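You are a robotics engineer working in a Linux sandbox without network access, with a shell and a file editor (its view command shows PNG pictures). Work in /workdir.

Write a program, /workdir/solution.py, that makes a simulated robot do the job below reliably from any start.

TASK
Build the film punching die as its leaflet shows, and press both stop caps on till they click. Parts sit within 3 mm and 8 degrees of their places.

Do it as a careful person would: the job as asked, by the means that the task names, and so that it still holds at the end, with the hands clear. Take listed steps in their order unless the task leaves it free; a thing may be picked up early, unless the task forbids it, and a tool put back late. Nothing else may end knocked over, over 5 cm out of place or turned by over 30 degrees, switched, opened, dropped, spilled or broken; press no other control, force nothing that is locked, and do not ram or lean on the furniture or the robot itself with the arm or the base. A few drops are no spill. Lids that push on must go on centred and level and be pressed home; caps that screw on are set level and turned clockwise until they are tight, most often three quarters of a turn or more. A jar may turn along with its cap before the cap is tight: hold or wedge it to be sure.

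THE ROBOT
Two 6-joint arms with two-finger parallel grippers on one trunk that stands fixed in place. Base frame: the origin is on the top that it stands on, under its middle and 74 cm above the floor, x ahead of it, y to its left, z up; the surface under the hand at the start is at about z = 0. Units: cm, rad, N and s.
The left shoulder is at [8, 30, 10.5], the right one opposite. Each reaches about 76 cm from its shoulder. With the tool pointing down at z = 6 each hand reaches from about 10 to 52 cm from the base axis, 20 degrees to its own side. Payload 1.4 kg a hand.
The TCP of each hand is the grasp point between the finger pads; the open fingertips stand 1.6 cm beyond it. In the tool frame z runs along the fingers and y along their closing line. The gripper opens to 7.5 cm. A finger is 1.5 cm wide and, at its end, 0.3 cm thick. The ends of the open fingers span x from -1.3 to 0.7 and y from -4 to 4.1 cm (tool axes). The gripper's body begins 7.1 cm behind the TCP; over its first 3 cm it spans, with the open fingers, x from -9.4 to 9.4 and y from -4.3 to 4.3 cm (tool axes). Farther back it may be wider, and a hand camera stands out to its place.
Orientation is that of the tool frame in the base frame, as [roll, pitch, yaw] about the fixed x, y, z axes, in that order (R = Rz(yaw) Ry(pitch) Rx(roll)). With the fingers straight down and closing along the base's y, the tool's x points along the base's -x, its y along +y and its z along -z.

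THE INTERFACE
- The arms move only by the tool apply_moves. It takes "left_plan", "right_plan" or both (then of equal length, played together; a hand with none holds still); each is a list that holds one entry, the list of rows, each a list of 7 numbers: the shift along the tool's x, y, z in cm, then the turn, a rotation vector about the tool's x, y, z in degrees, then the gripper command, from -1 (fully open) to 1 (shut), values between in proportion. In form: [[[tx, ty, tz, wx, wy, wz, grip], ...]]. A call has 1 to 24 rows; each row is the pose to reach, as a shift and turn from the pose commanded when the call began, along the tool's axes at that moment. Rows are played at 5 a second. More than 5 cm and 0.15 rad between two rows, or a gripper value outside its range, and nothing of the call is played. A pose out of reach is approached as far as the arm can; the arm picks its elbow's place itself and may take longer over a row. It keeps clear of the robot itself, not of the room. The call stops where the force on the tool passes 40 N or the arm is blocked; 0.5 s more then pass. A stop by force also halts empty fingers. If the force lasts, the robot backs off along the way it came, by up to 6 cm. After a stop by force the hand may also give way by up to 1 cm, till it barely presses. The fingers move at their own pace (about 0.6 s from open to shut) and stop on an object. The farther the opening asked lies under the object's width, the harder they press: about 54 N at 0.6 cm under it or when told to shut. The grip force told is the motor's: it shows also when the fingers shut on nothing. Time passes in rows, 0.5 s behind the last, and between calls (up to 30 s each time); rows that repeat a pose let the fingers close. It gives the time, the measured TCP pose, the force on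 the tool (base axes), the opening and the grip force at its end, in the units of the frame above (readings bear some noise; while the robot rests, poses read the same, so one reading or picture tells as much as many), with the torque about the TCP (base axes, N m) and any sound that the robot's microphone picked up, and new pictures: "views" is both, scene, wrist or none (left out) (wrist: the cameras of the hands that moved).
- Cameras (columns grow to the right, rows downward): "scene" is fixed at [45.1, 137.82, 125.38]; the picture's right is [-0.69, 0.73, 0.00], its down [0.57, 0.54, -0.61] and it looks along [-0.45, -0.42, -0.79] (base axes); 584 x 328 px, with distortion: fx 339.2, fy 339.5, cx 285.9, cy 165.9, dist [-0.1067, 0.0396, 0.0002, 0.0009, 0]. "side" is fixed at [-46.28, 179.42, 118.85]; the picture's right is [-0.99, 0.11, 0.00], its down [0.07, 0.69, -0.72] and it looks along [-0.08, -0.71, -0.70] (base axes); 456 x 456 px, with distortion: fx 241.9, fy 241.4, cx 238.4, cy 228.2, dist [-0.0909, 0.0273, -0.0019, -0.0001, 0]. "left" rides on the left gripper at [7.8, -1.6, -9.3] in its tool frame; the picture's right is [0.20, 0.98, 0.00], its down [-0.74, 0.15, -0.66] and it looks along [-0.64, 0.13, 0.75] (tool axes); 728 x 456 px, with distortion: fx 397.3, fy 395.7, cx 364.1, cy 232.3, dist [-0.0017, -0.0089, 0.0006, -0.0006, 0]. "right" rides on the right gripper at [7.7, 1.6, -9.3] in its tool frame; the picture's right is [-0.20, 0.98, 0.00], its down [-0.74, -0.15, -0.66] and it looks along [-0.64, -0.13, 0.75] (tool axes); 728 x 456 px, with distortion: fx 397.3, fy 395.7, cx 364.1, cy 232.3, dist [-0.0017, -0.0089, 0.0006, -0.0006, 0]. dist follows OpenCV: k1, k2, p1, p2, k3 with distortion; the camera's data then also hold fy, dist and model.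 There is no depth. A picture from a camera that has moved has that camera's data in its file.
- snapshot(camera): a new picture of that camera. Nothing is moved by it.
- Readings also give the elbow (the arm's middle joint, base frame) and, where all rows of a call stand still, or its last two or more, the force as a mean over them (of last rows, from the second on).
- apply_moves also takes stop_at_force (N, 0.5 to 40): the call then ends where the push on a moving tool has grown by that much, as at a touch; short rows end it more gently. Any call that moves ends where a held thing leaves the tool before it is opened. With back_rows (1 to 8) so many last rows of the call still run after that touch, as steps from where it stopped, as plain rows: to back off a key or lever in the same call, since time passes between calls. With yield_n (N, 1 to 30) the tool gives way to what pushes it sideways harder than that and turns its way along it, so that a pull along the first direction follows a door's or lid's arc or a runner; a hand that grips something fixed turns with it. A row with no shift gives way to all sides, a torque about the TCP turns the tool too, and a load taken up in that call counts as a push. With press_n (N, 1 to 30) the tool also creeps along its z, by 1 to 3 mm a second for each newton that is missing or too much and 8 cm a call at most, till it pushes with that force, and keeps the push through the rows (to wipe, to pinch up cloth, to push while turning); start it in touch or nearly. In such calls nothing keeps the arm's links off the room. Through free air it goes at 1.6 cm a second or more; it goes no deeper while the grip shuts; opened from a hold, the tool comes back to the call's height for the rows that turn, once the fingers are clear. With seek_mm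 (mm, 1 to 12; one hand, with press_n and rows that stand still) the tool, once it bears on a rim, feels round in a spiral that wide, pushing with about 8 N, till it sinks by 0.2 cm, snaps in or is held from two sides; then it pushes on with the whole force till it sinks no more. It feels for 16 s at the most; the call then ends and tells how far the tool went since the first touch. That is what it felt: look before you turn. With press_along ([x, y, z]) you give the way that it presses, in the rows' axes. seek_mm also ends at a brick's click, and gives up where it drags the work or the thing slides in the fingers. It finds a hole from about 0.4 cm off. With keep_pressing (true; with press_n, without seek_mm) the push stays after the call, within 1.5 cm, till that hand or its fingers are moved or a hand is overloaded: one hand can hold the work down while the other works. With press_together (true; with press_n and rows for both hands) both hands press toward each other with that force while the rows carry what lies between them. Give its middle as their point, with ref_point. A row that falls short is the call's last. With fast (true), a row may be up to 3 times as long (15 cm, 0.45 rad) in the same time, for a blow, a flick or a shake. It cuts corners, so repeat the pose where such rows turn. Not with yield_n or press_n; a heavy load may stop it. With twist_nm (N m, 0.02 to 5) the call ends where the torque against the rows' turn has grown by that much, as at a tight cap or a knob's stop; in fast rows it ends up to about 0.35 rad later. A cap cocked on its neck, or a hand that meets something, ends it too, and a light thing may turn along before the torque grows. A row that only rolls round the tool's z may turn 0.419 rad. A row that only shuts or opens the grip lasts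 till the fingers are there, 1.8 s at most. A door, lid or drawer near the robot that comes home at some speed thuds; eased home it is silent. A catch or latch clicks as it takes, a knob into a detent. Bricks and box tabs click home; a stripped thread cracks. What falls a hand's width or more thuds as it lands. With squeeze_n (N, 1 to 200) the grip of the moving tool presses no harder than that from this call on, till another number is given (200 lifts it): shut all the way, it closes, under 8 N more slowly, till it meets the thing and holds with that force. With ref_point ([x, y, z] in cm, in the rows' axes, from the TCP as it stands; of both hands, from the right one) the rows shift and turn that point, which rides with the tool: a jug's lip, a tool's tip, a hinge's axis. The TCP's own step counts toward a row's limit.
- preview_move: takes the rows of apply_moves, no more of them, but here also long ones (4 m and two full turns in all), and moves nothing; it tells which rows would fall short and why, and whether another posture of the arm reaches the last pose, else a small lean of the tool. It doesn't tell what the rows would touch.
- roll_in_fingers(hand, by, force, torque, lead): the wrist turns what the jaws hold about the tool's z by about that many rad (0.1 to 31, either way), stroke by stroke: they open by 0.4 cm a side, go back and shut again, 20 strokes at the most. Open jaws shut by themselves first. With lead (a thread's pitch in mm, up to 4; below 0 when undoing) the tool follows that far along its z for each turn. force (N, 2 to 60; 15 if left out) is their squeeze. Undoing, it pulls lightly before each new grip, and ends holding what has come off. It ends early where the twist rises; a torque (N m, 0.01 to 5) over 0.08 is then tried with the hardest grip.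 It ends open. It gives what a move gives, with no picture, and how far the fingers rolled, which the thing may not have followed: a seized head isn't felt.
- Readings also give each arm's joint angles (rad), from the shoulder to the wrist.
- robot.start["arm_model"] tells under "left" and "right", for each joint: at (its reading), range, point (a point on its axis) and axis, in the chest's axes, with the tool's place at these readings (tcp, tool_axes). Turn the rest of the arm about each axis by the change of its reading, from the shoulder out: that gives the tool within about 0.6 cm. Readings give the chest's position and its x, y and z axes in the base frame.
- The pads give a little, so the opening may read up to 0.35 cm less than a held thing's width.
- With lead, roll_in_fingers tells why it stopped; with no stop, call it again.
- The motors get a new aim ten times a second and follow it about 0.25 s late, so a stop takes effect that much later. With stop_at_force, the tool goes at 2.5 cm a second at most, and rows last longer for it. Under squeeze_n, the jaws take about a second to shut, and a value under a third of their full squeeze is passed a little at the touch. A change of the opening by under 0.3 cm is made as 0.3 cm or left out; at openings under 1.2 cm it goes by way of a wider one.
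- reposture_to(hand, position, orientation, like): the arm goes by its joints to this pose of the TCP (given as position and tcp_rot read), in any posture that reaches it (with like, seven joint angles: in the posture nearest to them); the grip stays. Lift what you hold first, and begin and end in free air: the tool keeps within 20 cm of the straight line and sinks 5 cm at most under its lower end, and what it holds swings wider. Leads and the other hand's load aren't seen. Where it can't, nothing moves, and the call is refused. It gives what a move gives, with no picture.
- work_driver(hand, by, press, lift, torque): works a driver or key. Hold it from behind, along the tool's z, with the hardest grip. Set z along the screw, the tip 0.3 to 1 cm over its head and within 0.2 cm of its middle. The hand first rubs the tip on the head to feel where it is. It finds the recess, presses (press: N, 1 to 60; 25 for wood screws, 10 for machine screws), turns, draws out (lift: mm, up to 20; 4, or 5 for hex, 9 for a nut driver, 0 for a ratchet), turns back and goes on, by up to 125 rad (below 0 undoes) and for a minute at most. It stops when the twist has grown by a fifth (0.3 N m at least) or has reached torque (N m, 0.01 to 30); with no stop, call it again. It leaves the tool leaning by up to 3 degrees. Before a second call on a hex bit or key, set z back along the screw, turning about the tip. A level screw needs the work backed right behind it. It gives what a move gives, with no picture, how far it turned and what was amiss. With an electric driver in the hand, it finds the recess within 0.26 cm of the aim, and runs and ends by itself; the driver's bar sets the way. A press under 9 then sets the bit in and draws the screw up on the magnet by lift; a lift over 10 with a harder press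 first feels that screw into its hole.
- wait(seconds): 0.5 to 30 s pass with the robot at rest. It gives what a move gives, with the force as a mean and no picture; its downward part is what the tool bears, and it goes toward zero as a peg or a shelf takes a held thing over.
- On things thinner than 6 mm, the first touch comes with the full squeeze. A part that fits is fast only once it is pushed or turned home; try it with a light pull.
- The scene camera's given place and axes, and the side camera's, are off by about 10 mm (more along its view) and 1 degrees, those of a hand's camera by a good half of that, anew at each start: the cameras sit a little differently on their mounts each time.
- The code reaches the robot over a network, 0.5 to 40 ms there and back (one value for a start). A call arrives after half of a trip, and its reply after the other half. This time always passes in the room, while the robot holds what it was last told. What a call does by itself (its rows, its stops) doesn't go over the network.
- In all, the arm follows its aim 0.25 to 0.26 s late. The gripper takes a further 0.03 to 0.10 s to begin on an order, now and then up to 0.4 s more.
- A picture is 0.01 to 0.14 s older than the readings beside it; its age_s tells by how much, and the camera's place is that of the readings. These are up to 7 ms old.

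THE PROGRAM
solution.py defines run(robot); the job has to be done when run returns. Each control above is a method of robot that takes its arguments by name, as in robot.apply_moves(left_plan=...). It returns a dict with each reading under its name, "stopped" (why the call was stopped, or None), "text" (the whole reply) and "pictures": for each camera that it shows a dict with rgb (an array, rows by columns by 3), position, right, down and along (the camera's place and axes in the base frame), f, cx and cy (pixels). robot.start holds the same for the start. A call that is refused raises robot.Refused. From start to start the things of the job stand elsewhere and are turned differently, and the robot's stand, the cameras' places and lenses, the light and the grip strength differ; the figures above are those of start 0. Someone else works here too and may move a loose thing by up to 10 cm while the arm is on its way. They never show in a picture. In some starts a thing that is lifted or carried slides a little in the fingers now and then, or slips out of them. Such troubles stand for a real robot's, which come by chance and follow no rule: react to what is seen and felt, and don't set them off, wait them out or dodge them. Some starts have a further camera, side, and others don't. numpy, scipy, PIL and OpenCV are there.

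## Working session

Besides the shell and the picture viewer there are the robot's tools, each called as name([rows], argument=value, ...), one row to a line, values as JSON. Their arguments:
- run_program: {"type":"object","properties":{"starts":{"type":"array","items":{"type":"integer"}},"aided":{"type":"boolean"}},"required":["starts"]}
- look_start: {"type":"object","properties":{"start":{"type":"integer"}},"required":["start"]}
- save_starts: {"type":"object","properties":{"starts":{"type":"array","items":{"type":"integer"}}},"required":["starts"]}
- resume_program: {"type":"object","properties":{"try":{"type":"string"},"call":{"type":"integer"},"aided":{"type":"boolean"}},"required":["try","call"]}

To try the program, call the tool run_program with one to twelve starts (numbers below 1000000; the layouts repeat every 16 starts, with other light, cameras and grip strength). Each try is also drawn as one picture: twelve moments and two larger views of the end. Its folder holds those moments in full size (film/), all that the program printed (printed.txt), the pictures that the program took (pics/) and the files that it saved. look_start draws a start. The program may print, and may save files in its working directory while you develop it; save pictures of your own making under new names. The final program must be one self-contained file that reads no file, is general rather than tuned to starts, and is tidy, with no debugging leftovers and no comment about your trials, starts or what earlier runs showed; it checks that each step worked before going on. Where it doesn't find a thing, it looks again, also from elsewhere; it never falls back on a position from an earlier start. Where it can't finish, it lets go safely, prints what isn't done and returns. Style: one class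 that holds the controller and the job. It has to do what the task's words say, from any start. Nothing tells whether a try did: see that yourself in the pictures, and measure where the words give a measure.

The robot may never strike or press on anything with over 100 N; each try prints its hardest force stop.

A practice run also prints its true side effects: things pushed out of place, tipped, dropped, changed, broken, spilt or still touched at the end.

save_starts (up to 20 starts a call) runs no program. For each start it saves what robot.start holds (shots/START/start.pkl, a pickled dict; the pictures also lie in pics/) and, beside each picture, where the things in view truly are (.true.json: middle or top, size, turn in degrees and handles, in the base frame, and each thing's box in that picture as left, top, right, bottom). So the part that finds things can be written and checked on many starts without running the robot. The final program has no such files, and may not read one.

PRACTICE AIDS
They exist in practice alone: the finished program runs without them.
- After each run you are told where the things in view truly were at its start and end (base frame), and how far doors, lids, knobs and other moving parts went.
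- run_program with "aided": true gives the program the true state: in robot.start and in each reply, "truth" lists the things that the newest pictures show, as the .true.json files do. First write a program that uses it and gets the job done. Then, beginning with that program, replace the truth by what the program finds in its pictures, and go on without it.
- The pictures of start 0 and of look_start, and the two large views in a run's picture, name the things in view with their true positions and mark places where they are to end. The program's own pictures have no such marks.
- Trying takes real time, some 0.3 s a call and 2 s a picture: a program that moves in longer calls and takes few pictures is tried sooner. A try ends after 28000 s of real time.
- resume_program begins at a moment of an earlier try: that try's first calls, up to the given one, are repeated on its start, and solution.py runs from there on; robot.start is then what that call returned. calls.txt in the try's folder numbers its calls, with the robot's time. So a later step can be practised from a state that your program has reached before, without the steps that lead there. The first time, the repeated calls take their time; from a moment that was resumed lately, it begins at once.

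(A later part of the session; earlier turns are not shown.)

```bash
cd /workdir; cat solution.py; cat dbg.py; wc -l src/*.py; df -h . | tail -1
```

```text
import sys; sys.path.insert(0,'/workdir')
from dbg import *
def run(robot):
    s=os.getcwd().split('start')[-1].split('_')[0]
    go(robot,f'/workdir/runs/036_start{s}/ck_3.pkl',3,most=7,last=4)
"""dev hooks: logging, overlays, checkpoints"""
import sys,os,pickle,time; sys.path.insert(0,'/workdir')
from lib import *
import lib
from rec import *
np.set_printoptions(precision=2,suppress=True,linewidth=200)
LOG=[None];ROB=[None];T0=time.time()
def log(*a):
    if LOG[0] is None: LOG[0]=open('log.txt','w')
    print('[%d]'%ROB[0].n,*a,file=LOG[0],flush=True)
class Abort(BaseException): pass
NSET=[0,4]
def draw(view,cam,movers,blockers=[],scale=2,gamma=.8,im=None,col=(0,255,0)):
    if im is None:
        im=cv2.resize(np.ascontiguousarray(view.rgb[...,::-1]).clip(0,255).astype('u1'),None,fx=scale,fy=scale,interpolation=cv2.INTER_CUBIC)
        im=(255*(im/255.)**gamma).astype('u1')
    for sh,M in movers:
        P=carry(M,edge_samples(sh,carry(inv(M),cam[:3,3]))[0]);P=P[in_sight(view,cam,P,blockers,movers)]
        for p in project(view,cam,P)[0]: cv2.circle(im,tuple(np.round(((p+.5)*scale-.5)*16).astype(int)),12,col,-1,cv2.LINE_AA,4)
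    return im
def tw(x): return '(%.2f %.2f %.2f|%.1f %.1f %.1f)'%(*x[:3],*(x[3:]/DEG))
SHOW=[False];OV={}
_fit=lib.fit
def fit(sights,origin,spread,seed=0):
    f=_fit(sights,origin,spread,seed)
    if SHOW[0] and len(sights)==1:
        v,cam,mv,bl=sights[0];name=[k for k,K in KINDS.items() if K.shape is mv[0][0]]
        log('   fit',*name,tw(f.x),'%.2f/%d'%(f.share,f.count))
        n=ROB[0].n;im=OV.get(n);OV.clear();OV[n]=draw(v,cam,[(s,f.move@M) for s,M in mv],bl,im=im,col=(0,255,0) if im is None else (0,0,255))
        os.makedirs('ov',exist_ok=True);cv2.imwrite('ov/%04d.jpg'%n,OV[n],[1,92])
    return f
lib.fit=fit
def quiet(name):
    g=getattr(DieBuilder,name)
    def w(s,*a,**k):
        o=SHOW[0];SHOW[0]=False
        try: return g(s,*a,**k)
        finally: SHOW[0]=o
    setattr(DieBuilder,name,w)
for n in('survey','find_parts','measure_marks','candidates'): quiet(n)
_read=DieBuilder.read
SKIP=('left_','right_','chest','time_s','left joints','right joints','stops so far')
def read(s,r):
    _read(s,r)
    for l in r.get('text','').split('\n'):
        if l and not l.startswith(SKIP) and ROB[0] is not None: log('   >>',l.split('; the commanded')[0].replace('the force on the tool changed by as much as was asked','force'))
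DieBuilder.read=read
def checkpoint(B,name):
    r=B.robot;B.robot=None;rep=B.reply;B.reply=None;pickle.dump((ROB[0].n,B),open(f'ck_{name}.pkl','wb'));B.robot=r;B.reply=rep;log('CHECKPOINT',name)
def begin(robot,ck=None):
    robot=ROB[0]=Recorder(robot);SHOW[0]=True
    if ck is None: return DieBuilder(robot)
    robot.n,B=pickle.load(open(ck,'rb'));B.robot=robot
    for t in B.things: t.kind=KINDS[t.name]
    return B
TN={'dowel':'steel dowel','die plate':'black die plate','guide plate':'brass guide plate','spring':'yellow die spring','top plate':'red top plate','cap':'black stop cap'}
TRUTH=[None]
_look=DieBuilder.look
def look(s,arm):
    v=_look(s,arm);v.truth=TRUTH[0]=ROB[0].last.get('truth') if hasattr(ROB[0],'last') else None;return v
DieBuilder.look=look
def true_of(name,near=None):
    name=KINDS[name].part;c=[t for t in TRUTH[0] or [] if t['name']==TN.get(name,name)]
    if not c: return None
    return min(c,key=lambda t:norm(np.array(t['centre'][:2])-near[:2])) if near is not None else c[0]
def ts(name,near):
    t=true_of(name,near)
    return '' if t is None else 'TRUE %s yaw %s tilt %s'%(t['centre'],t.get('yaw'),t.get('tilt'))
def wrap(name,before=None,after=None):
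    g=getattr(DieBuilder,name,None)
    if g is None: return
    def w(s,*a,**k):
        if before: before(s,*a,**k)
        try: r=g(s,*a,**k)
        except Setback as e:
            if not hasattr(e,'told'):
                e.told=1;log('SETBACK',e);NSET[0]+=1
                if NSET[0]>=NSET[1]: raise Abort()
            raise
        if after: after(s,r,*a,**k)
        return r
    setattr(DieBuilder,name,w)
def _inst(s,name,seat,rise):
    SHOW[0]=True
    k=[i for i,st in enumerate(STEPS) if st[1] is seat][0];checkpoint(s,k);log('STEP',k,name,'t=%.0f real %.0f'%(ROB[0].time,time.time()-T0))
wrap('install',_inst)
def _plan(s,p,th,*a):
    if p is None: return log('PLAN none')
    g=GRASPS[th.name].poses[p.grasp]
    log('PLAN',th.name,th.pose[:2,3],p.arm.hand,'cost %.1f'%p.cost,'pitch %.2f'%-np.arcsin(g[2,0]),'grasp',p.grasp,p.regrasp,'STAGE %s %s'%(p.place.spot[:2,3],p.place.then) if p.place.spot is not None else '')
wrap('plan',None,_plan)
def _hold(s,arm): return tw(twist(arm.hold@GRASPS[arm.held.name].poses[arm.grasp]))
wrap('pick',None,lambda s,r,th,p:log('PICKED width %.2f'%p.arm.width,'hold',_hold(s,p.arm)))
wrap('press',None,lambda s,r,arm,tool,f,*a:log('  press',f,'dz %.2f'%(s.tool(arm)[2,3]-tool[2,3]),'F',arm.force))
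wrap('offset',None,lambda s,r,v,goal,*a:log('  offset',r,'hold',_hold(s,s.arms[v.hand]),ts(s.arms[v.hand].held.name,(v.tool@s.arms[v.hand].hold)[:3,3])))
wrap('enter',None,lambda s,r,*a:log('ENTERED'))
wrap('height_over_seat',None,lambda s,r,v,th:log('HEIGHT',th.name,r if r is None else round(r,2),ts(th.name,th.pose[:3,3])))
wrap('search',lambda s,*a:log('SEARCH',*a))
wrap('put_aside',lambda s,*a:log('PUT ASIDE'))
wrap('set_down',lambda s,*a:log('SET DOWN'))
wrap('tamp',lambda s,*a:log('TAMP'));wrap('seat');wrap('come_down');wrap('go_up')
wrap('find_parts',None,lambda s,r,v,*a:log('THINGS',[(t.name,t.state,t.pose[:2,3].round(1).tolist()) for t in s.things if not a or t.state=='loose' and t is s.things[-1]]))
def _id(s,r,name,place):
    SHOW[0]=True;t=s.things[-1];log('IDENTIFIED',place,*((t.name,t.pose[:2,3],'%.0f'%(yaw_of(t.pose)/DEG)) if r else ('nothing',)),ts(name,place))
wrap('identify',lambda s,*a:SHOW.__setitem__(0,False),_id)
wrap('find_changes',None,lambda s,r,v:log('CHANGES',r))

def go(robot,ck=None,first=0,most=4,last=12):
    NSET[1]=most;B=begin(robot,ck)
    if ck:
        DieBuilder.take_stock=lambda s:None;lib.STEPS=STEPS[first:last]
    try: B.build()
    except Abort: print('aborted')
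    log('END t=%.0f real %.0f'%(ROB[0].time,time.time()-T0))
CASES=[]
def true_pose(B,name,near):
    """true pose of a part in the program's frame (upright parts: place only), by way of the base"""
    off=OFF[int(os.getcwd().split('start')[-1].split('_')[0])%16];real=flat(27.5,40.5+off)
    t=true_of(name,carry(real@inv(B.base.pose),near))
    return None if t is None else (carry(B.base.pose@inv(real),t['centre']),t)
OFF=[0,-30,-10,-30,-40,0,-20,-40,-40,-40,-10,-30,-10,-30,-40,-30]
def case(kind,B,v,**k):
    CASES.append(dict(kind=kind,n=ROB[0].n,hand=v.hand,mount=B.arms[v.hand].mount,tool=v.tool,opening=v.opening,joints=v.joints,**k))
def _c_off(s,r,v,goal,*a):
    A=s.arms[v.hand];case('hold',s,v,name=A.held.name,first=A.first,hold=A.hold,grasp=GRASPS[A.held.name].poses[A.grasp],true=true_pose(s,A.held.name,(v.tool@A.hold)[:3,3]),off=r)
wrap('offset',None,_c_off)
def _c_see(s,v):
    A=s.arms[v.hand]
    if getattr(A,'first_of',None) is not A.width or not hasattr(A,'first'): A.first,A.first_of=A.taken,A.width
wrap('see_hold',_c_see)
LASTV=[None]
wrap('look',None,lambda s,v,arm:LASTV.__setitem__(0,v))
def _c_h(s,r,arm,th):
    case('seated',s,LASTV[0],name=th.name,pose=th.pose,true=true_pose(s,th.name,th.pose[:3,3]),things=[(t.name,t.pose) for t in s.things if t is not th and t.state not in('lost','held')],r=r)
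wrap('height_over_seat',None,_c_h)
_go=go
def go(*a,**k):
    try: _go(*a,**k)
    finally: pickle.dump(CASES,open('cases.pkl','wb'))
wrap('ways_out',None,lambda s,r,th:log('WAYS',th.name,th.pose[:3,3],th.pose[:3,2],r))
wrap('drag',lambda s,th:log('DRAG',ts(th.name,th.pose[:3,3])),lambda s,r,th:log('DRAGGED',r))
    67 src/a_head.py
   293 src/b_shapes.py
   208 src/c_vision.py
   133 src/d_arm.py
    66 src/d_grasps.py
   383 src/e_control.py
   241 src/f_plan.py
   452 src/g_job.py
  1843 total
/dev/vda        252G   53G   29G  65% /
```

```bash
cd /workdir; cat src/g_job.py
```

```text
    # ------------------------------------------------------------ following the parts by sight

    def learn(self, arm):
        """A picture that also improves the calibration."""
        view = self.look(arm)
        self.measure_marks(view, 1.7)
        self.recalibrate()
        self.settle_view(view)
        return view

    def sharpen(self, view, thing, spread):
        """Fits a standing thing, or what it stands on, anew to a picture. False if it is not there.
        A small part does not show how far away it is, so it keeps its height; a hidden one keeps its place."""
        seen = thing.on or thing
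        group = [t for t in self.things if t is seen or t.on is seen]
        movers = [t for t in group if t is seen or t.name in MARKS]
        large = seen.name in MARKS
        tilt = 0.04 * spread if large else 0.002
        turn = spread / (2 + norm(seen.kind.outline).max()) if seen.kind.turns else 1e-4
        spreads = np.array([spread, spread, spread if large or spread > 0.1 else 0.02, tilt, tilt, turn])
        best = None
        for x, y in spread * np.vstack([(0, 0), circle(0, 0, 1.2, 6), circle(0, 0, 2.4, 10)]):
            start = shift(x, y)
            found = fit([self.sight(view, [(t.kind.shape, start @ t.pose) for t in movers], movers)], start @ seen.pose, spreads)
            if best is None and not large and found.count < 22:
                return True
            found.share *= min(1, found.count / 50) if large and spread >= 0.3 else 1
            if best is None or found.share > best.share + 0.06:
                best, move = found, found.move @ start
            if best.share > max(GOOD_FIT, least_fit(seen) + 0.1) or spread < 0.3:
                break
        if best.share < least_fit(seen):
            return False
        height = seen.pose[2, 3]
        for member in group:
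            member.pose = move @ member.pose
        if not large:
            self.slide_to(view, seen, height)
        return True

    @staticmethod
    def slide_to(view, thing, height):
        """Shifts a thing along the line of sight to a height."""
        ray = carry(thing.pose, UP * thing.kind.top) - view.camera[:3, 3]
        thing.pose = shift(*ray * (height - thing.pose[2, 3]) / ray[2]) @ thing.pose

    def see_hold(self, view):
        """Fits the held part to a picture, also where it has slid in the fingers; False if it does not fit. A small part
        does not show how far away it is, so it is only shifted across the line of sight; nor does a block show its lean."""
        arm = self.arms[view.hand]
        shape, pads = arm.held.kind.shape, UP * (TOUCH - 0.8)
        ray = pads - arm.mount[:3, 3]
        along = view.tool @ frame((0, np.arctan2(ray[0], ray[2]), 0), pads)
        sights = [self.sight(view, [(shape, view.tool @ arm.taken)], [arm.held])]
        depth = 0.7 if arm.held.name in MARKS else 0.002
        best = near = fit(sights, along, np.array([0.06, 0.05, 0.06 * depth, 0.002, 0.002, 0.002]))
        for slide, swing in ((0.3, 0.03), (0.6, 0.08)):
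            if best.share < 0.85:
                found = fit(sights, along, np.array([slide, 0.05, slide * depth, 0.002, 0.002 if arm.held.name in BLOCKS else swing, 0.002]))
                best = found if found.share > best.share + 0.1 + abs(found.x[4]) else best
        if best.share < max(least_fit(arm.held), FAIR_FIT):
            return False
        arm.hold = inv(view.tool) @ best.move @ view.tool @ arm.taken
        arm.taken = arm.taken if best is near else arm.hold
        view.riders[1] = (shape, arm.hold)
        return True

    def offset(self, view, goal, spread=0.1):
        """How far a picture shows the held part from a goal on the base."""
        arm = self.arms[view.hand]
        if not self.see_hold(view) and arm.held.name in MARKS:
            raise Setback(f"the {arm.held.name} has shifted in the fingers")
        if not self.sharpen(view, self.base, spread):
            self.sharpen(view, self.base, 0.5)
        return twist(inv(self.base.pose @ goal) @ view.tool @ arm.hold)[:3]

    def hover(self, place, height, thing=None, allowed=True, step=None):
        """Brings a hand to a height over a place; over a thing, shut, with room to go on down to it and
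        sideways by a step. Gives the plan, if an arm gets there."""
        rise, slack = (height - 0.2, -HOVERS.widths[0] / 2) if thing else (0.2, 0.7)
        looks = []
        for arm in self.arms.values():
            looks.append(self.rate(arm, thing, HOVERS, shift(*place + (height - rise) * UP), rise, slack, place + 0.5 * UP, allowed, 5))
            if step is not None:
                looks[-1].costs += self.rate(arm, thing, HOVERS, shift(*place + step + 0.2 * UP), rise, slack, place, allowed, 0).costs
        plan = self.best_pair(list(zip(looks, looks)))
        if plan:
            plan.arm.grip = grip_for(plan.pick.openings[plan.grasp])
            self.come_down(plan.arm, plan.pick.tools[plan.grasp], rise)
        return plan

    def has_colour(self, view, kind, pose):
        """Whether a view shows a part's colour at a pose. Steel may mirror any."""
        inner = carry(pose, (kind.shape.corners + kind.shape.corners.mean(0)) / 2)
        labels = sample(self.labelled(view)[0].labels, project(view, view.camera, inner)[0][None], cv2.INTER_NEAREST)
        return kind.colour == "pale" or np.sum(labels == COLOURS.index(kind.colour) + 1) > 0.4 * np.sum(labels > 0)

    def identify(self, name, place):
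        """Looks from close by whether a small part is at a place, and which way up. It might also be
        another part that somebody has stood there. True if it is the one sought."""
        plan, offers = self.hover(place, OVER_PARTS), [(0.68, None, None)]
        if plan:
            view = self.learn(plan.arm)
            self.go_up(plan.arm)
            for rest, kind in KINDS.items():
                if kind.part == name or not kind.then and rest not in MARKS:
                    yaws = np.arange(0, 2 * np.pi / kind.turns, np.pi / 6) if kind.turns else [0]
                    spread, favour = (0.5, 0.5, 0.1, 0.003, 0.003, 0.25 if kind.turns else 1e-3), 0.1 * (kind.part == name) + 0.04 * (rest == name)
                    fits = [self.fit_thing(view, rest, shift(*place) @ flat(x, y, yaw), spread) for yaw in yaws for x, y in [(0, 0), *circle(0, 0, 0.9, 5)]]
                    offers += [(found.share * min(1, found.count / 50) + favour, rest, found.pose) for found in fits
                               if self.has_colour(view, kind, found.pose) and self.clearance(np.array([(*found.pose[:2, 3], place[2] + 0.5)]), None) > 0.2]
        _, rest, pose = max(offers, key=lambda offer: offer[0])
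        if not rest or KINDS[rest].part != name:
            self.blanks.append(place[:2])
            return False
        self.add_thing(rest, flat(*pose[:2, 3], yaw_of(pose), place[2]))
        return True

    def height_over_seat(self, view, thing):
        """How far over its seat a picture shows a part that has been let go; None if it is not in its guide."""
        thing.state, thing.on, thing.mark = "placed", None, None
        self.sharpen(view, self.base, 0.2)
        tilt = 0.02 if thing.name in MARKS else 0.003
        fits = {z: self.fit_thing(view, thing.name, self.base.pose @ thing.seat @ shift(z=z), (0.03, 0.03, 0.3, tilt, tilt, 0.01), [thing]) for z in (0, 0.7)}
        z = max(fits, key=lambda z: fits[z].share - z / 15)
        if fits[z].share < least_fit(thing) and not self.clicked:
            thing.state = "loose" if thing.name in MARKS and self.sharpen(view, thing, 0.6) else "lost"
            return None
        thing.state, thing.on, thing.pose = "seated", self.base, self.base.pose @ thing.seat
        return z + fits[z].x[2]

    # ------------------------------------------------------------ picking up and setting down

    def pick(self, thing, plan):
        arm, grasps = plan.arm, GRASPS[thing.name]
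        grasp, width = grasps.poses[plan.grasp], grasps.widths[plan.grasp]

        def tips_at(height):
            return thing.pose @ shift(z=height - grasps.height) @ grasp

        def follow(view, spread):
            if not any(self.sharpen(view, thing, wide) for wide in sorted({spread, 0.6})):
                thing.state = "lost"
                raise Setback(f"the {thing.name} is not where it was seen")
            return view

        arm.grip = grip_for(width + 1.6)
        self.come_down(arm, plan.pick.tools[plan.grasp], plan.pick.rises[plan.grasp])
        follow(self.learn(arm), 0.6)
        self.settle(arm, tips_at(thing.kind.tall + 0.5), 0.15, 2)
        view = follow(self.look(arm), 0.2)
        if plan.pick.feels[plan.grasp]:
            self.settle(arm, tips_at(1.0), 0.15, 2)
            touched = self.press(arm, tips_at(0), 9)
            error = self.tool(arm)[2, 3] - tips_at(0)[2, 3]
            if touched and error > 1.5:
                raise Setback(f"the fingers do not get down beside the {thing.name}")
            self.slide_to(view, thing, thing.pose[2, 3] + error * touched)
            self.lift(arm, grasps.height)
        self.settle(arm, tips_at(grasps.height))
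        follow(self.look(arm), 0.1)
        off = twist(inv(self.tool(arm)) @ thing.pose @ grasp)
        self.open_to(arm, 0, squeeze_n=grasps.squeeze)
        if not -0.45 < arm.opening - width < 0.15:
            self.open_to(arm, width + 1.6)
            thing.state = "lost"
            raise Setback(f"the fingers did not get hold of the {thing.name}")
        # The pads square a part up and centre it; only its place and pitch between them stay as they were.
        arm.hold = arm.taken = frame((0, off[4], 0), (off[0], 0, off[2])) @ inv(grasp)
        arm.held, arm.grasp, arm.width = thing, plan.grasp, arm.opening
        thing.state, thing.on = "held", None
        self.lift(arm, plan.pick.rises[plan.grasp])
        self.go_up(arm)

    def let_go(self, arm, slack):
        thing, arm.held = arm.held, None
        thing.state, thing.pose = "lost", self.tool(arm) @ arm.hold
        self.open_to(arm, GRASPS[thing.name].widths[arm.grasp] + 2 * slack)
        return thing

    @staticmethod
    def regard(plan):
        """Regards the held part as lying in the fingers by the grasp that it is to be laid down with, which is alike."""
        arm, poses = plan.arm, GRASPS[plan.arm.held.name].poses
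        turn = poses[arm.grasp] @ inv(poses[plan.regrasp])
        arm.hold, arm.taken, arm.grasp = arm.hold @ turn, arm.taken @ turn, plan.regrasp

    def set_down(self, plan):
        """Sets the held part on the bench, at the planned spot. A slim one would topple if it were let go under strain."""
        arm, goal, then = plan.arm, plan.place.spot, plan.place.then
        self.regard(plan)
        self.come_down(arm, goal @ inv(arm.hold), OVER_PARTS)
        self.see_hold(self.learn(arm))
        tool = goal @ inv(arm.hold)
        self.settle(arm, shift(z=2.0) @ tool, 0.15, 2)
        self.press(arm, tool, 8, 1.4)
        self.settle(arm, frame(tool[:3, :3], self.tool(arm)[:3, 3] + 0.1 * UP))
        thing = self.let_go(arm, 0.7)
        pose = thing.pose @ thing.kind.own @ inv(KINDS[then].own)
        thing.pose = flat(*pose[:2, 3], yaw_of(pose))
        self.go_up(arm, OVER_PARTS - 0.15)
        if then == thing.name:
            thing.state, thing.mark, thing.set_down = "loose", Bag(pose=thing.pose), True
        else:
            self.identify(thing.kind.part, thing.pose[:3, 3])

    def drag(self, thing):
        """Draws a plate that is hemmed in out into the open, with the shut fingertips in one of its holes. A small
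        hole takes only their front corner, which holds across the fingers. True if it tried."""
        def tool():
            return shift(*carry(thing.pose, (*hole, thing.kind.top))) @ HOVERS.poses[plan.grasp]

        holes = [(x, 0) for x in (-PILLAR_Y, PILLAR_Y)] if thing.name == "top plate" else [WINDOW_AT]
        for step in self.ways_out(thing):
            allowed = (HOVERS.pitches > 0.5) & (np.abs(HOVERS.poses[:, :2, 1] @ unit(step[:2])) > 0.8) | (HOVERS.leans < 0.6) & (len(holes) == 1)
            for hole in sorted(holes, key=lambda hole: -self.clearance(carry(thing.pose, [(*hole, 0)]), thing)):
                plan = self.hover(carry(thing.pose, (*hole, thing.kind.top)), 3.0, thing, allowed, step)
                if not plan:
                    continue
                arm = plan.arm
                if self.sharpen(self.learn(arm), thing, 0.6):
                    self.settle(arm, shift(z=0.6) @ tool(), 0.15, 2)
                    self.sharpen(self.look(arm), thing, 0.2)
                    self.settle(arm, shift(z=0.4) @ tool())
                    self.press(arm, shift(z=-0.5) @ tool(), 8)
                    aim = arm.aim + joints_for(arm, shift(*step[:2]) @ self.tool(arm), arm.joints)[0] - arm.joints
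                    self.play(arm, [arm.aim] * 3 + self.line(arm, arm.aim, aim, 0.4) + [aim] * 2, press_n=8)
                thing.state = "lost"
                self.go_up(arm, 3.0)
                return True
        return False

    # ------------------------------------------------------------ seating

    def enter(self, arm, goal, rise):
        """Brings the held part into its guide. Each time that it lands on the rim tells something about
        the error of the pictures, most of which lies along the line of sight; the next try allows for it."""
        def tool_at(error, height):
            return self.base.pose @ goal @ shift(*error + UP * height) @ inv(arm.hold)

        name, ray = arm.held.name, unit(carry(inv(arm.hold), arm.mount[:3, 3]))
        causes = np.vstack([0.04 * np.eye(3), 0.09 * ray, 0.05 * unit(ray * (1, 1, 0))])
        errors = (self.random.standard_normal((900, 5)) * self.random.choice((1, 1, 3), (900, 5))) @ causes
        errors = np.vstack([errors, -errors]) * {"die plate": 0.5, "guide plate": 0.5, "top plate": 1.5}.get(name, 1)
        weights, alike = np.ones(len(errors)), caught(errors[:, None] - errors)
        for tap in range(TAPS):
            error = np.average(errors, 0, weights * alike[(alike @ weights).argmax()])
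            for height in (0.6, 0.3, 0.3):
                self.settle(arm, tool_at(error, rise + height), 0.05)
                off = self.offset(self.look(arm), goal) - error
                if norm(off[:2]) < 0.08 and off[2] < rise + 0.45:
                    break
            self.press(arm, tool_at(error, rise - 0.1), 10)
            off = self.offset(self.look(arm), goal)
            if 0.1 < rise - (off - error)[2] < 0.6:
                self.press(arm, shift(z=-0.6) @ self.tool(arm), GRASPS[name].push + min(3 * tap, 12) * (name in TIGHT))
                off = self.offset(self.look(arm), goal)
            sunk = rise - (off - error)[2] > 0.6
            if self.clicked or sunk and norm((off - error)[:2]) < 0.6:
                return off[2]
            if sunk:
                self.lift(arm, rise - off[2])
            below = rise - (off - errors)[:, 2]
            weights *= (1 - 0.8 * caught(off - errors)) * (0.03 + np.exp(-0.5 * np.square((below - 0.04) / 0.09)))
            self.lift(arm, 0.4)
        raise Setback(f"the {name} does not go in")

    def tamp(self, thing, rise):
        """Has a second look at a part that may not be home, and presses it down with the shut fingertips.
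        Gives the heights over its seat that the pictures show."""
        def top():
            return carry(self.base.pose @ thing.seat, UP * thing.kind.tall)

        forces = (25, MOST_FORCE, MOST_FORCE) if thing.name in TIGHT else () if thing.name == "spring" else (12, 20)
        clear = np.clip(rise + 0.8, 2.5, 4)
        plan = self.hover(top(), clear, thing, HOVERS.leans == 0) if forces else self.hover(top(), clear)
        if not plan:
            return []
        arm = plan.arm
        heights = [self.height_over_seat(self.learn(arm), thing)]
        for force in forces:
            if thing.state != "seated" or len(heights) > 1 and self.is_home(thing, heights[-1]):
                break
            tool = shift(*top()) @ HOVERS.poses[plan.grasp]
            self.settle(arm, shift(z=max(heights[-1], 0) + 0.7) @ tool)
            self.press(arm, tool, force)
            self.lift(arm, clear)
            heights.append(self.height_over_seat(self.learn(arm), thing))
        self.go_up(arm, 1.0)
        return heights

    def push_home(self, arm, goal, rise):
        """Takes the held part into its guide and down it, harder each time while a tight one is not home. True once it is."""
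        thing, push = arm.held, GRASPS[arm.held.name].push
        if self.enter(arm, goal, rise) > 1.5 and not self.clicked:
            self.move(arm, self.base.pose @ goal @ shift(z=0.7) @ inv(arm.hold), 0.4, stop_at_force=15)
        for force in (push, 30, MOST_FORCE) if thing.name in TIGHT else (push,):
            self.press(arm, self.base.pose @ goal @ inv(arm.hold), force)
            off = self.offset(self.look(arm), goal)
            if self.is_home(thing, off[2]):
                break
        if not self.clicked and (norm(off[:2]) > 0.7 or off[2] > min(rise - 0.4, 1.0)):
            self.lift(arm, max(rise - off[2], 0) + 0.5)
            raise Setback(f"the {thing.name} is not in its guide")
        return self.is_home(thing, off[2])

    def is_home(self, thing, height):
        """The springs and the top plate settle by their weight, and the caps only click once they have."""
        return self.clicked if thing.name == "cap" else height < (0.7 if thing.name in ("spring", "top plate") else 0.25)

    def seat(self, plan, seat, rise):
        """Puts the held part on its seat, and sees (for a cap: hears) that it is home."""
        arm, thing = plan.arm, plan.arm.held
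        self.regard(plan)
        thing.seat, self.clicked, pushed = seat, False, False
        try:
            self.come_down(arm, self.base.pose @ seat @ inv(arm.hold), rise + 1.2)
            # The top plate hides so much of the base that the calibration is the better guide.
            self.offset(self.learn(arm), seat, 0.15 if thing.name == "top plate" else 0.3)
            pushed = self.push_home(arm, seat, rise)
            self.let_go(arm, 0.35)
        except Setback as setback:
            # A part that slips out over its seat may well have fallen into its guide.
            if arm.held or norm(thing.pose[:2, 3] - (self.base.pose @ seat)[:2, 3]) > 2:
                raise
            print(f"Checking the seat: {setback}.")
            self.open_to(arm, GRASPS[thing.name].widths[arm.grasp] + 0.7)
        self.lift(arm, max(thing.kind.top + 0.6 - GRASPS[thing.name].height, 1.5))
        heights = [self.height_over_seat(self.look(arm), thing)]
        self.go_up(arm, rise)
        if thing.state == "lost" or thing.state == "seated" and not (pushed and self.is_home(thing, heights[0])):
            heights += self.tamp(thing, rise)
        if thing.state != "seated":
            raise Setback(f"the {thing.name} is not on its seat")
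        height = min(height for height in heights if height is not None)
        if not self.is_home(thing, height - 0.2):
            thing.state, thing.pose = "loose", shift(z=height) @ thing.pose
            raise Setback(f"the {thing.name} is not home")

    # ------------------------------------------------------------ the job

    def take_stock(self):
        for veer in (0, 0.25, 0.12):
            views = self.survey(veer)
            if self.named("base") and self.named("rack"):
                break
        else:
            raise Setback("the die's base or the dowel rack is nowhere to be seen")
        self.base, self.rack = self.named("base")[0], self.named("rack")[0]
        for x, y in RACK_DOWELS:
            self.add_thing("dowel", self.rack.pose @ shift(x, y)).on = self.rack
        self.find_parts(views)
        self.map_clutter(views)

    def search(self, name, effort):
        """Looks for a part: first from the stations that best see where it last was, then from all, at times shifted."""
        stations = [(arm, station) for arm in self.arms.values() for station in arm.stations]
        lost = self.named(name, "lost")
        if lost and not effort:
            points = np.c_[np.vstack([circle(*lost[-1].pose[:2, 3], radius) for radius in (3, 8)]), np.ones(32)]

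            def worth(pair):
                arm, station = pair
                tool = true_tool(arm, overhead(*station))
                seen = in_sight(arm.view, tool @ arm.mount, points, [(hand_shape(7.5), tool)])
                return (seen / norm(points - (tool @ arm.mount)[:3, 3]) ** 2).sum()

            best = sorted(map(worth, stations))[-4]
            stations = [pair for pair in stations if worth(pair) >= best]
        views = []
        for arm in self.arms.values():
            headings = [heading for _, heading in arm.stations]
            views += self.sweep(arm, [(side, min(max(heading + VEERS[effort], min(headings)), max(headings)))
                                      for owner, (side, heading) in stations if owner is arm], False)
        if name not in MARKS and any(self.identify(name, place) for place in self.find_changes(views)[:3]):
            return
        self.find_parts(views, 0.04 * effort)
        # A dowel that was lost at its hole in the rack, and shows nowhere else, is still in there.
        for thing, (x, y) in product(lost if name == "dowel" and effort else (), RACK_DOWELS):
            hole = self.rack.pose @ shift(x, y)
            if self.missing(name) and norm(hole[:2, 3] - thing.pose[:2, 3]) < 0.8:
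                self.add_thing(name, hole).on = self.rack

    def put_aside(self, arm):
        """Stands the held part on a free spot, to be taken anew."""
        thing = arm.held
        pick = Bag(arm=arm, costs=np.where(np.arange(len(GRASPS[thing.name].poses)) == arm.grasp, 0, np.inf), tried={arm.grasp})
        plan = self.best_pair([(pick, self.rate_spot(arm, thing, spot)) for spot in self.free_spots(thing)])
        if not plan:
            raise Setback(f"there is no room to set the {thing.name} down")
        self.set_down(plan)

    def free_hand(self, arm):
        self.go_up(arm, 3.0)
        if arm.held:
            self.put_aside(arm)

    def install(self, name, seat, rise):
        """Does one step of the leaflet. True once the part is seen on its seat."""
        searches, self.whim, self.blanks, self.clicked = 0, 0.0, [], False
        for _ in range(ROUNDS):
            thing = None
            try:
                for arm in self.arms.values():
                    self.free_hand(arm)
                while not self.named(name, "loose") and searches < len(VEERS):
                    searches += 1
                    self.search(name, searches - 1)
                if not self.named(name, "loose"):
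                    print(f"The {name} is nowhere to be seen.")
                    break
                place = self.base.pose @ seat
                thing = min(self.named(name, "loose"), key=lambda t: norm(t.pose[:2, 3] - place[:2, 3]))
                plan = self.plan(thing, place, rise)
                if not plan:
                    searches = 0 if thing.name in MARKS and self.drag(thing) else searches
                    raise Setback(f"no grasp reaches the {thing.name}")
                self.pick(thing, plan)
                searches, thing = 0, None
                if plan.place.spot is None:
                    self.seat(plan, seat, rise)
                    return True
                self.set_down(plan)
            except Setback as setback:
                print(f"Trying again: {setback}.")
                self.whim = min(self.whim + 0.5, 3)
                if thing:
                    thing.troubles += 1
                    thing.state = "lost" if thing.state == "loose" and thing.troubles > 1 else thing.state
                    self.blanks += [thing.pose[:2, 3]] * (thing.state == "lost")
        return False

    def build(self):
        todo = list(STEPS)
        try:
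            self.take_stock()
            while todo and self.install(*todo[0]):
                todo.pop(0)
        except (Setback, self.robot.Refused) as trouble:
            print(f"Giving up: {trouble}.")
        for arm in self.arms.values():
            try:
                self.free_hand(arm)
                self.play(arm, self.swing(arm, arm.aim, HOME))
            except (Setback, self.robot.Refused) as trouble:
                print(f"The {arm.hand} arm stays where it is: {trouble}.")
        print("Not done: " + ", ".join(name for name, _, _ in todo) if todo else "The die is built and both caps have clicked.")


def run(robot):
    DieBuilder(robot).build()
```

resume_program(try="036_start251", call=172, aided=true)

```text
start 251: the program ran to its end; ended at 306 s after 38 calls; force stops 0; side effects: none; picture: runs/039_start251/film.png
truly, at the start (base frame, cm): black die plate middle [41.7, 30.2, 0.5], turned -116.0 degrees; brass guide plate middle [13.8, 7.7, 0.4], turned -4.0 degrees; red top plate middle [29.2, 39.7, 0.6], turned 93.0 degrees; window punch middle [33.1, 25.2, 1.7], turned -44.0 degrees; yellow die spring middle [15.8, 18.4, 1.9], turned 55.0 degrees; yellow die spring middle [18.8, -2.4, 1.9], turned -11.0 degrees; black stop cap middle [45.2, 15.0, 0.9], turned 93.0 degrees; cracked screen middle [25.5, -29.5, 1.6], turned -87.0 degrees; silver thumb nut middle [28.0, -43.4, 4.9], turned -90.0 degrees; black front bezel middle [28.0, -49.0, 3.8], turned -90.0 degrees; new screen middle [28.0, -49.0, 2.6], turned -90.0 degrees; panel back case middle [28.0, -49.0, 2.9], turned -90.0 degrees; display leaflet middle [58.9, -49.0, 13.3], turned -90.0 degrees; punching die leaflet middle [61.1, 10.7,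 13.3], turned -88.0 degrees; silver thumb nut middle [28.0, -54.6, 4.9], turned -90.0 degrees; scrap tray middle [31.5, -69.0, 1.1], turned -90.0 degrees
truly, at the end (base frame, cm): black die plate middle [27.5, 10.5, 2.7], turned -90.0 degrees; brass guide plate middle [27.5, 10.5, 3.6], turned -90.0 degrees; red top plate middle [29.2, 39.7, 0.6], turned 93.0 degrees; window punch middle [33.1, 25.2, 1.7], turned -44.0 degrees; pilot punch middle [15.3, -3.9, 1.7], turned -176.0 degrees; steel dowel middle [27.5, 15.5, 2.8], turned 1.0 degrees; yellow die spring middle [15.8, 18.4, 1.9], turned 55.0 degrees; steel dowel middle [27.5, 5.5, 2.8], turned -119.0 degrees; yellow die spring middle [18.8, -2.4, 1.9], turned -11.0 degrees; black stop cap middle [9.3, -10.9, 0.9], turned -86.0 degrees; cracked screen middle [25.5, -29.5, 1.6], turned -87.0 degrees; silver thumb nut middle [28.0, -43.4, 4.9], turned -90.0 degrees; black front bezel middle [28.0, -49.0, 3.8], turned -90.0 degrees; clear cover window middle [28.0, -49.0, 3.2], turned -90.0 degrees; new screen middle [28.0, -49.0, 2.6], turned -90.0 degrees; panel back case middle [28.0, -49.0, 2.9], turned -90.0 degrees
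The die is built and both caps have clicked.
```

resume_program(try="036_start253", call=176, aided=true)

```text
start 253: the program ran to its end; ended at 336 s after 35 calls; force stops 0; side effects: none; picture: runs/040_start253/film.png
truly, at the start (base frame, cm): black die plate middle [40.8, 20.7, 0.5], turned 128.0 degrees; brass guide plate middle [20.4, 31.9, 0.4], turned 172.0 degrees; red top plate middle [41.4, -11.6, 0.6], turned 97.0 degrees; window punch middle [32.9, -21.1, 1.7], turned 61.0 degrees; yellow die spring middle [44.9, 2.4, 1.9], turned 91.0 degrees; yellow die spring middle [36.6, 6.3, 1.9], turned -160.0 degrees; cracked screen middle [25.5, -29.5, 1.6], turned -87.0 degrees; silver thumb nut middle [28.0, -43.4, 4.9], turned -90.0 degrees; black front bezel middle [28.0, -49.0, 3.8], turned -90.0 degrees; new screen middle [28.0, -49.0, 2.6], turned -90.0 degrees; panel back case middle [28.0, -49.0, 2.9], turned -90.0 degrees; display leaflet middle [58.9, -49.0, 13.3], turned -90.0 degrees; punching die leaflet middle [58.8, 9.5, 13.3], turned -87.0 degrees; silver thumb nut middle [28.0, -54.6, 4.9], turned -90.0 degrees; scrap tray middle [31.5, -69.0, 1.1], turned -90.0 degrees
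truly, at the end (base frame, cm): black die plate middle [27.4, 10.5, 2.7], turned -90.0 degrees; brass guide plate middle [27.5, 10.5, 3.6], turned -90.0 degrees; red top plate middle [41.4, -11.6, 0.6], turned 97.0 degrees; square punch middle [14.6, 14.9, 1.7], turned -163.0 degrees; pilot punch middle [18.8, 6.5, 1.7], turned -87.0 degrees; steel dowel middle [27.5, 15.5, 2.8], turned 0.0 degrees; yellow die spring middle [44.9, 2.4, 1.9], turned 91.0 degrees; steel dowel middle [27.5, 5.5, 2.8], turned -75.0 degrees; yellow die spring middle [36.6, 6.3, 1.9], turned -160.0 degrees; cracked screen middle [25.5, -29.5, 1.6], turned -87.0 degrees; silver thumb nut middle [28.0, -43.4, 4.9], turned -90.0 degrees; black front bezel middle [28.0, -49.0, 3.8], turned -90.0 degrees; new screen middle [28.0, -49.0, 2.6], turned -90.0 degrees; panel back case middle [28.0, -49.0, 2.9], turned -90.0 degrees; silver thumb nut middle [28.0, -54.6, 4.9], turned -90.0 degrees; display leaflet middle [58.9, -49.0, 13.3], turned -90.0 degrees
The die is built and both caps have clicked.
```

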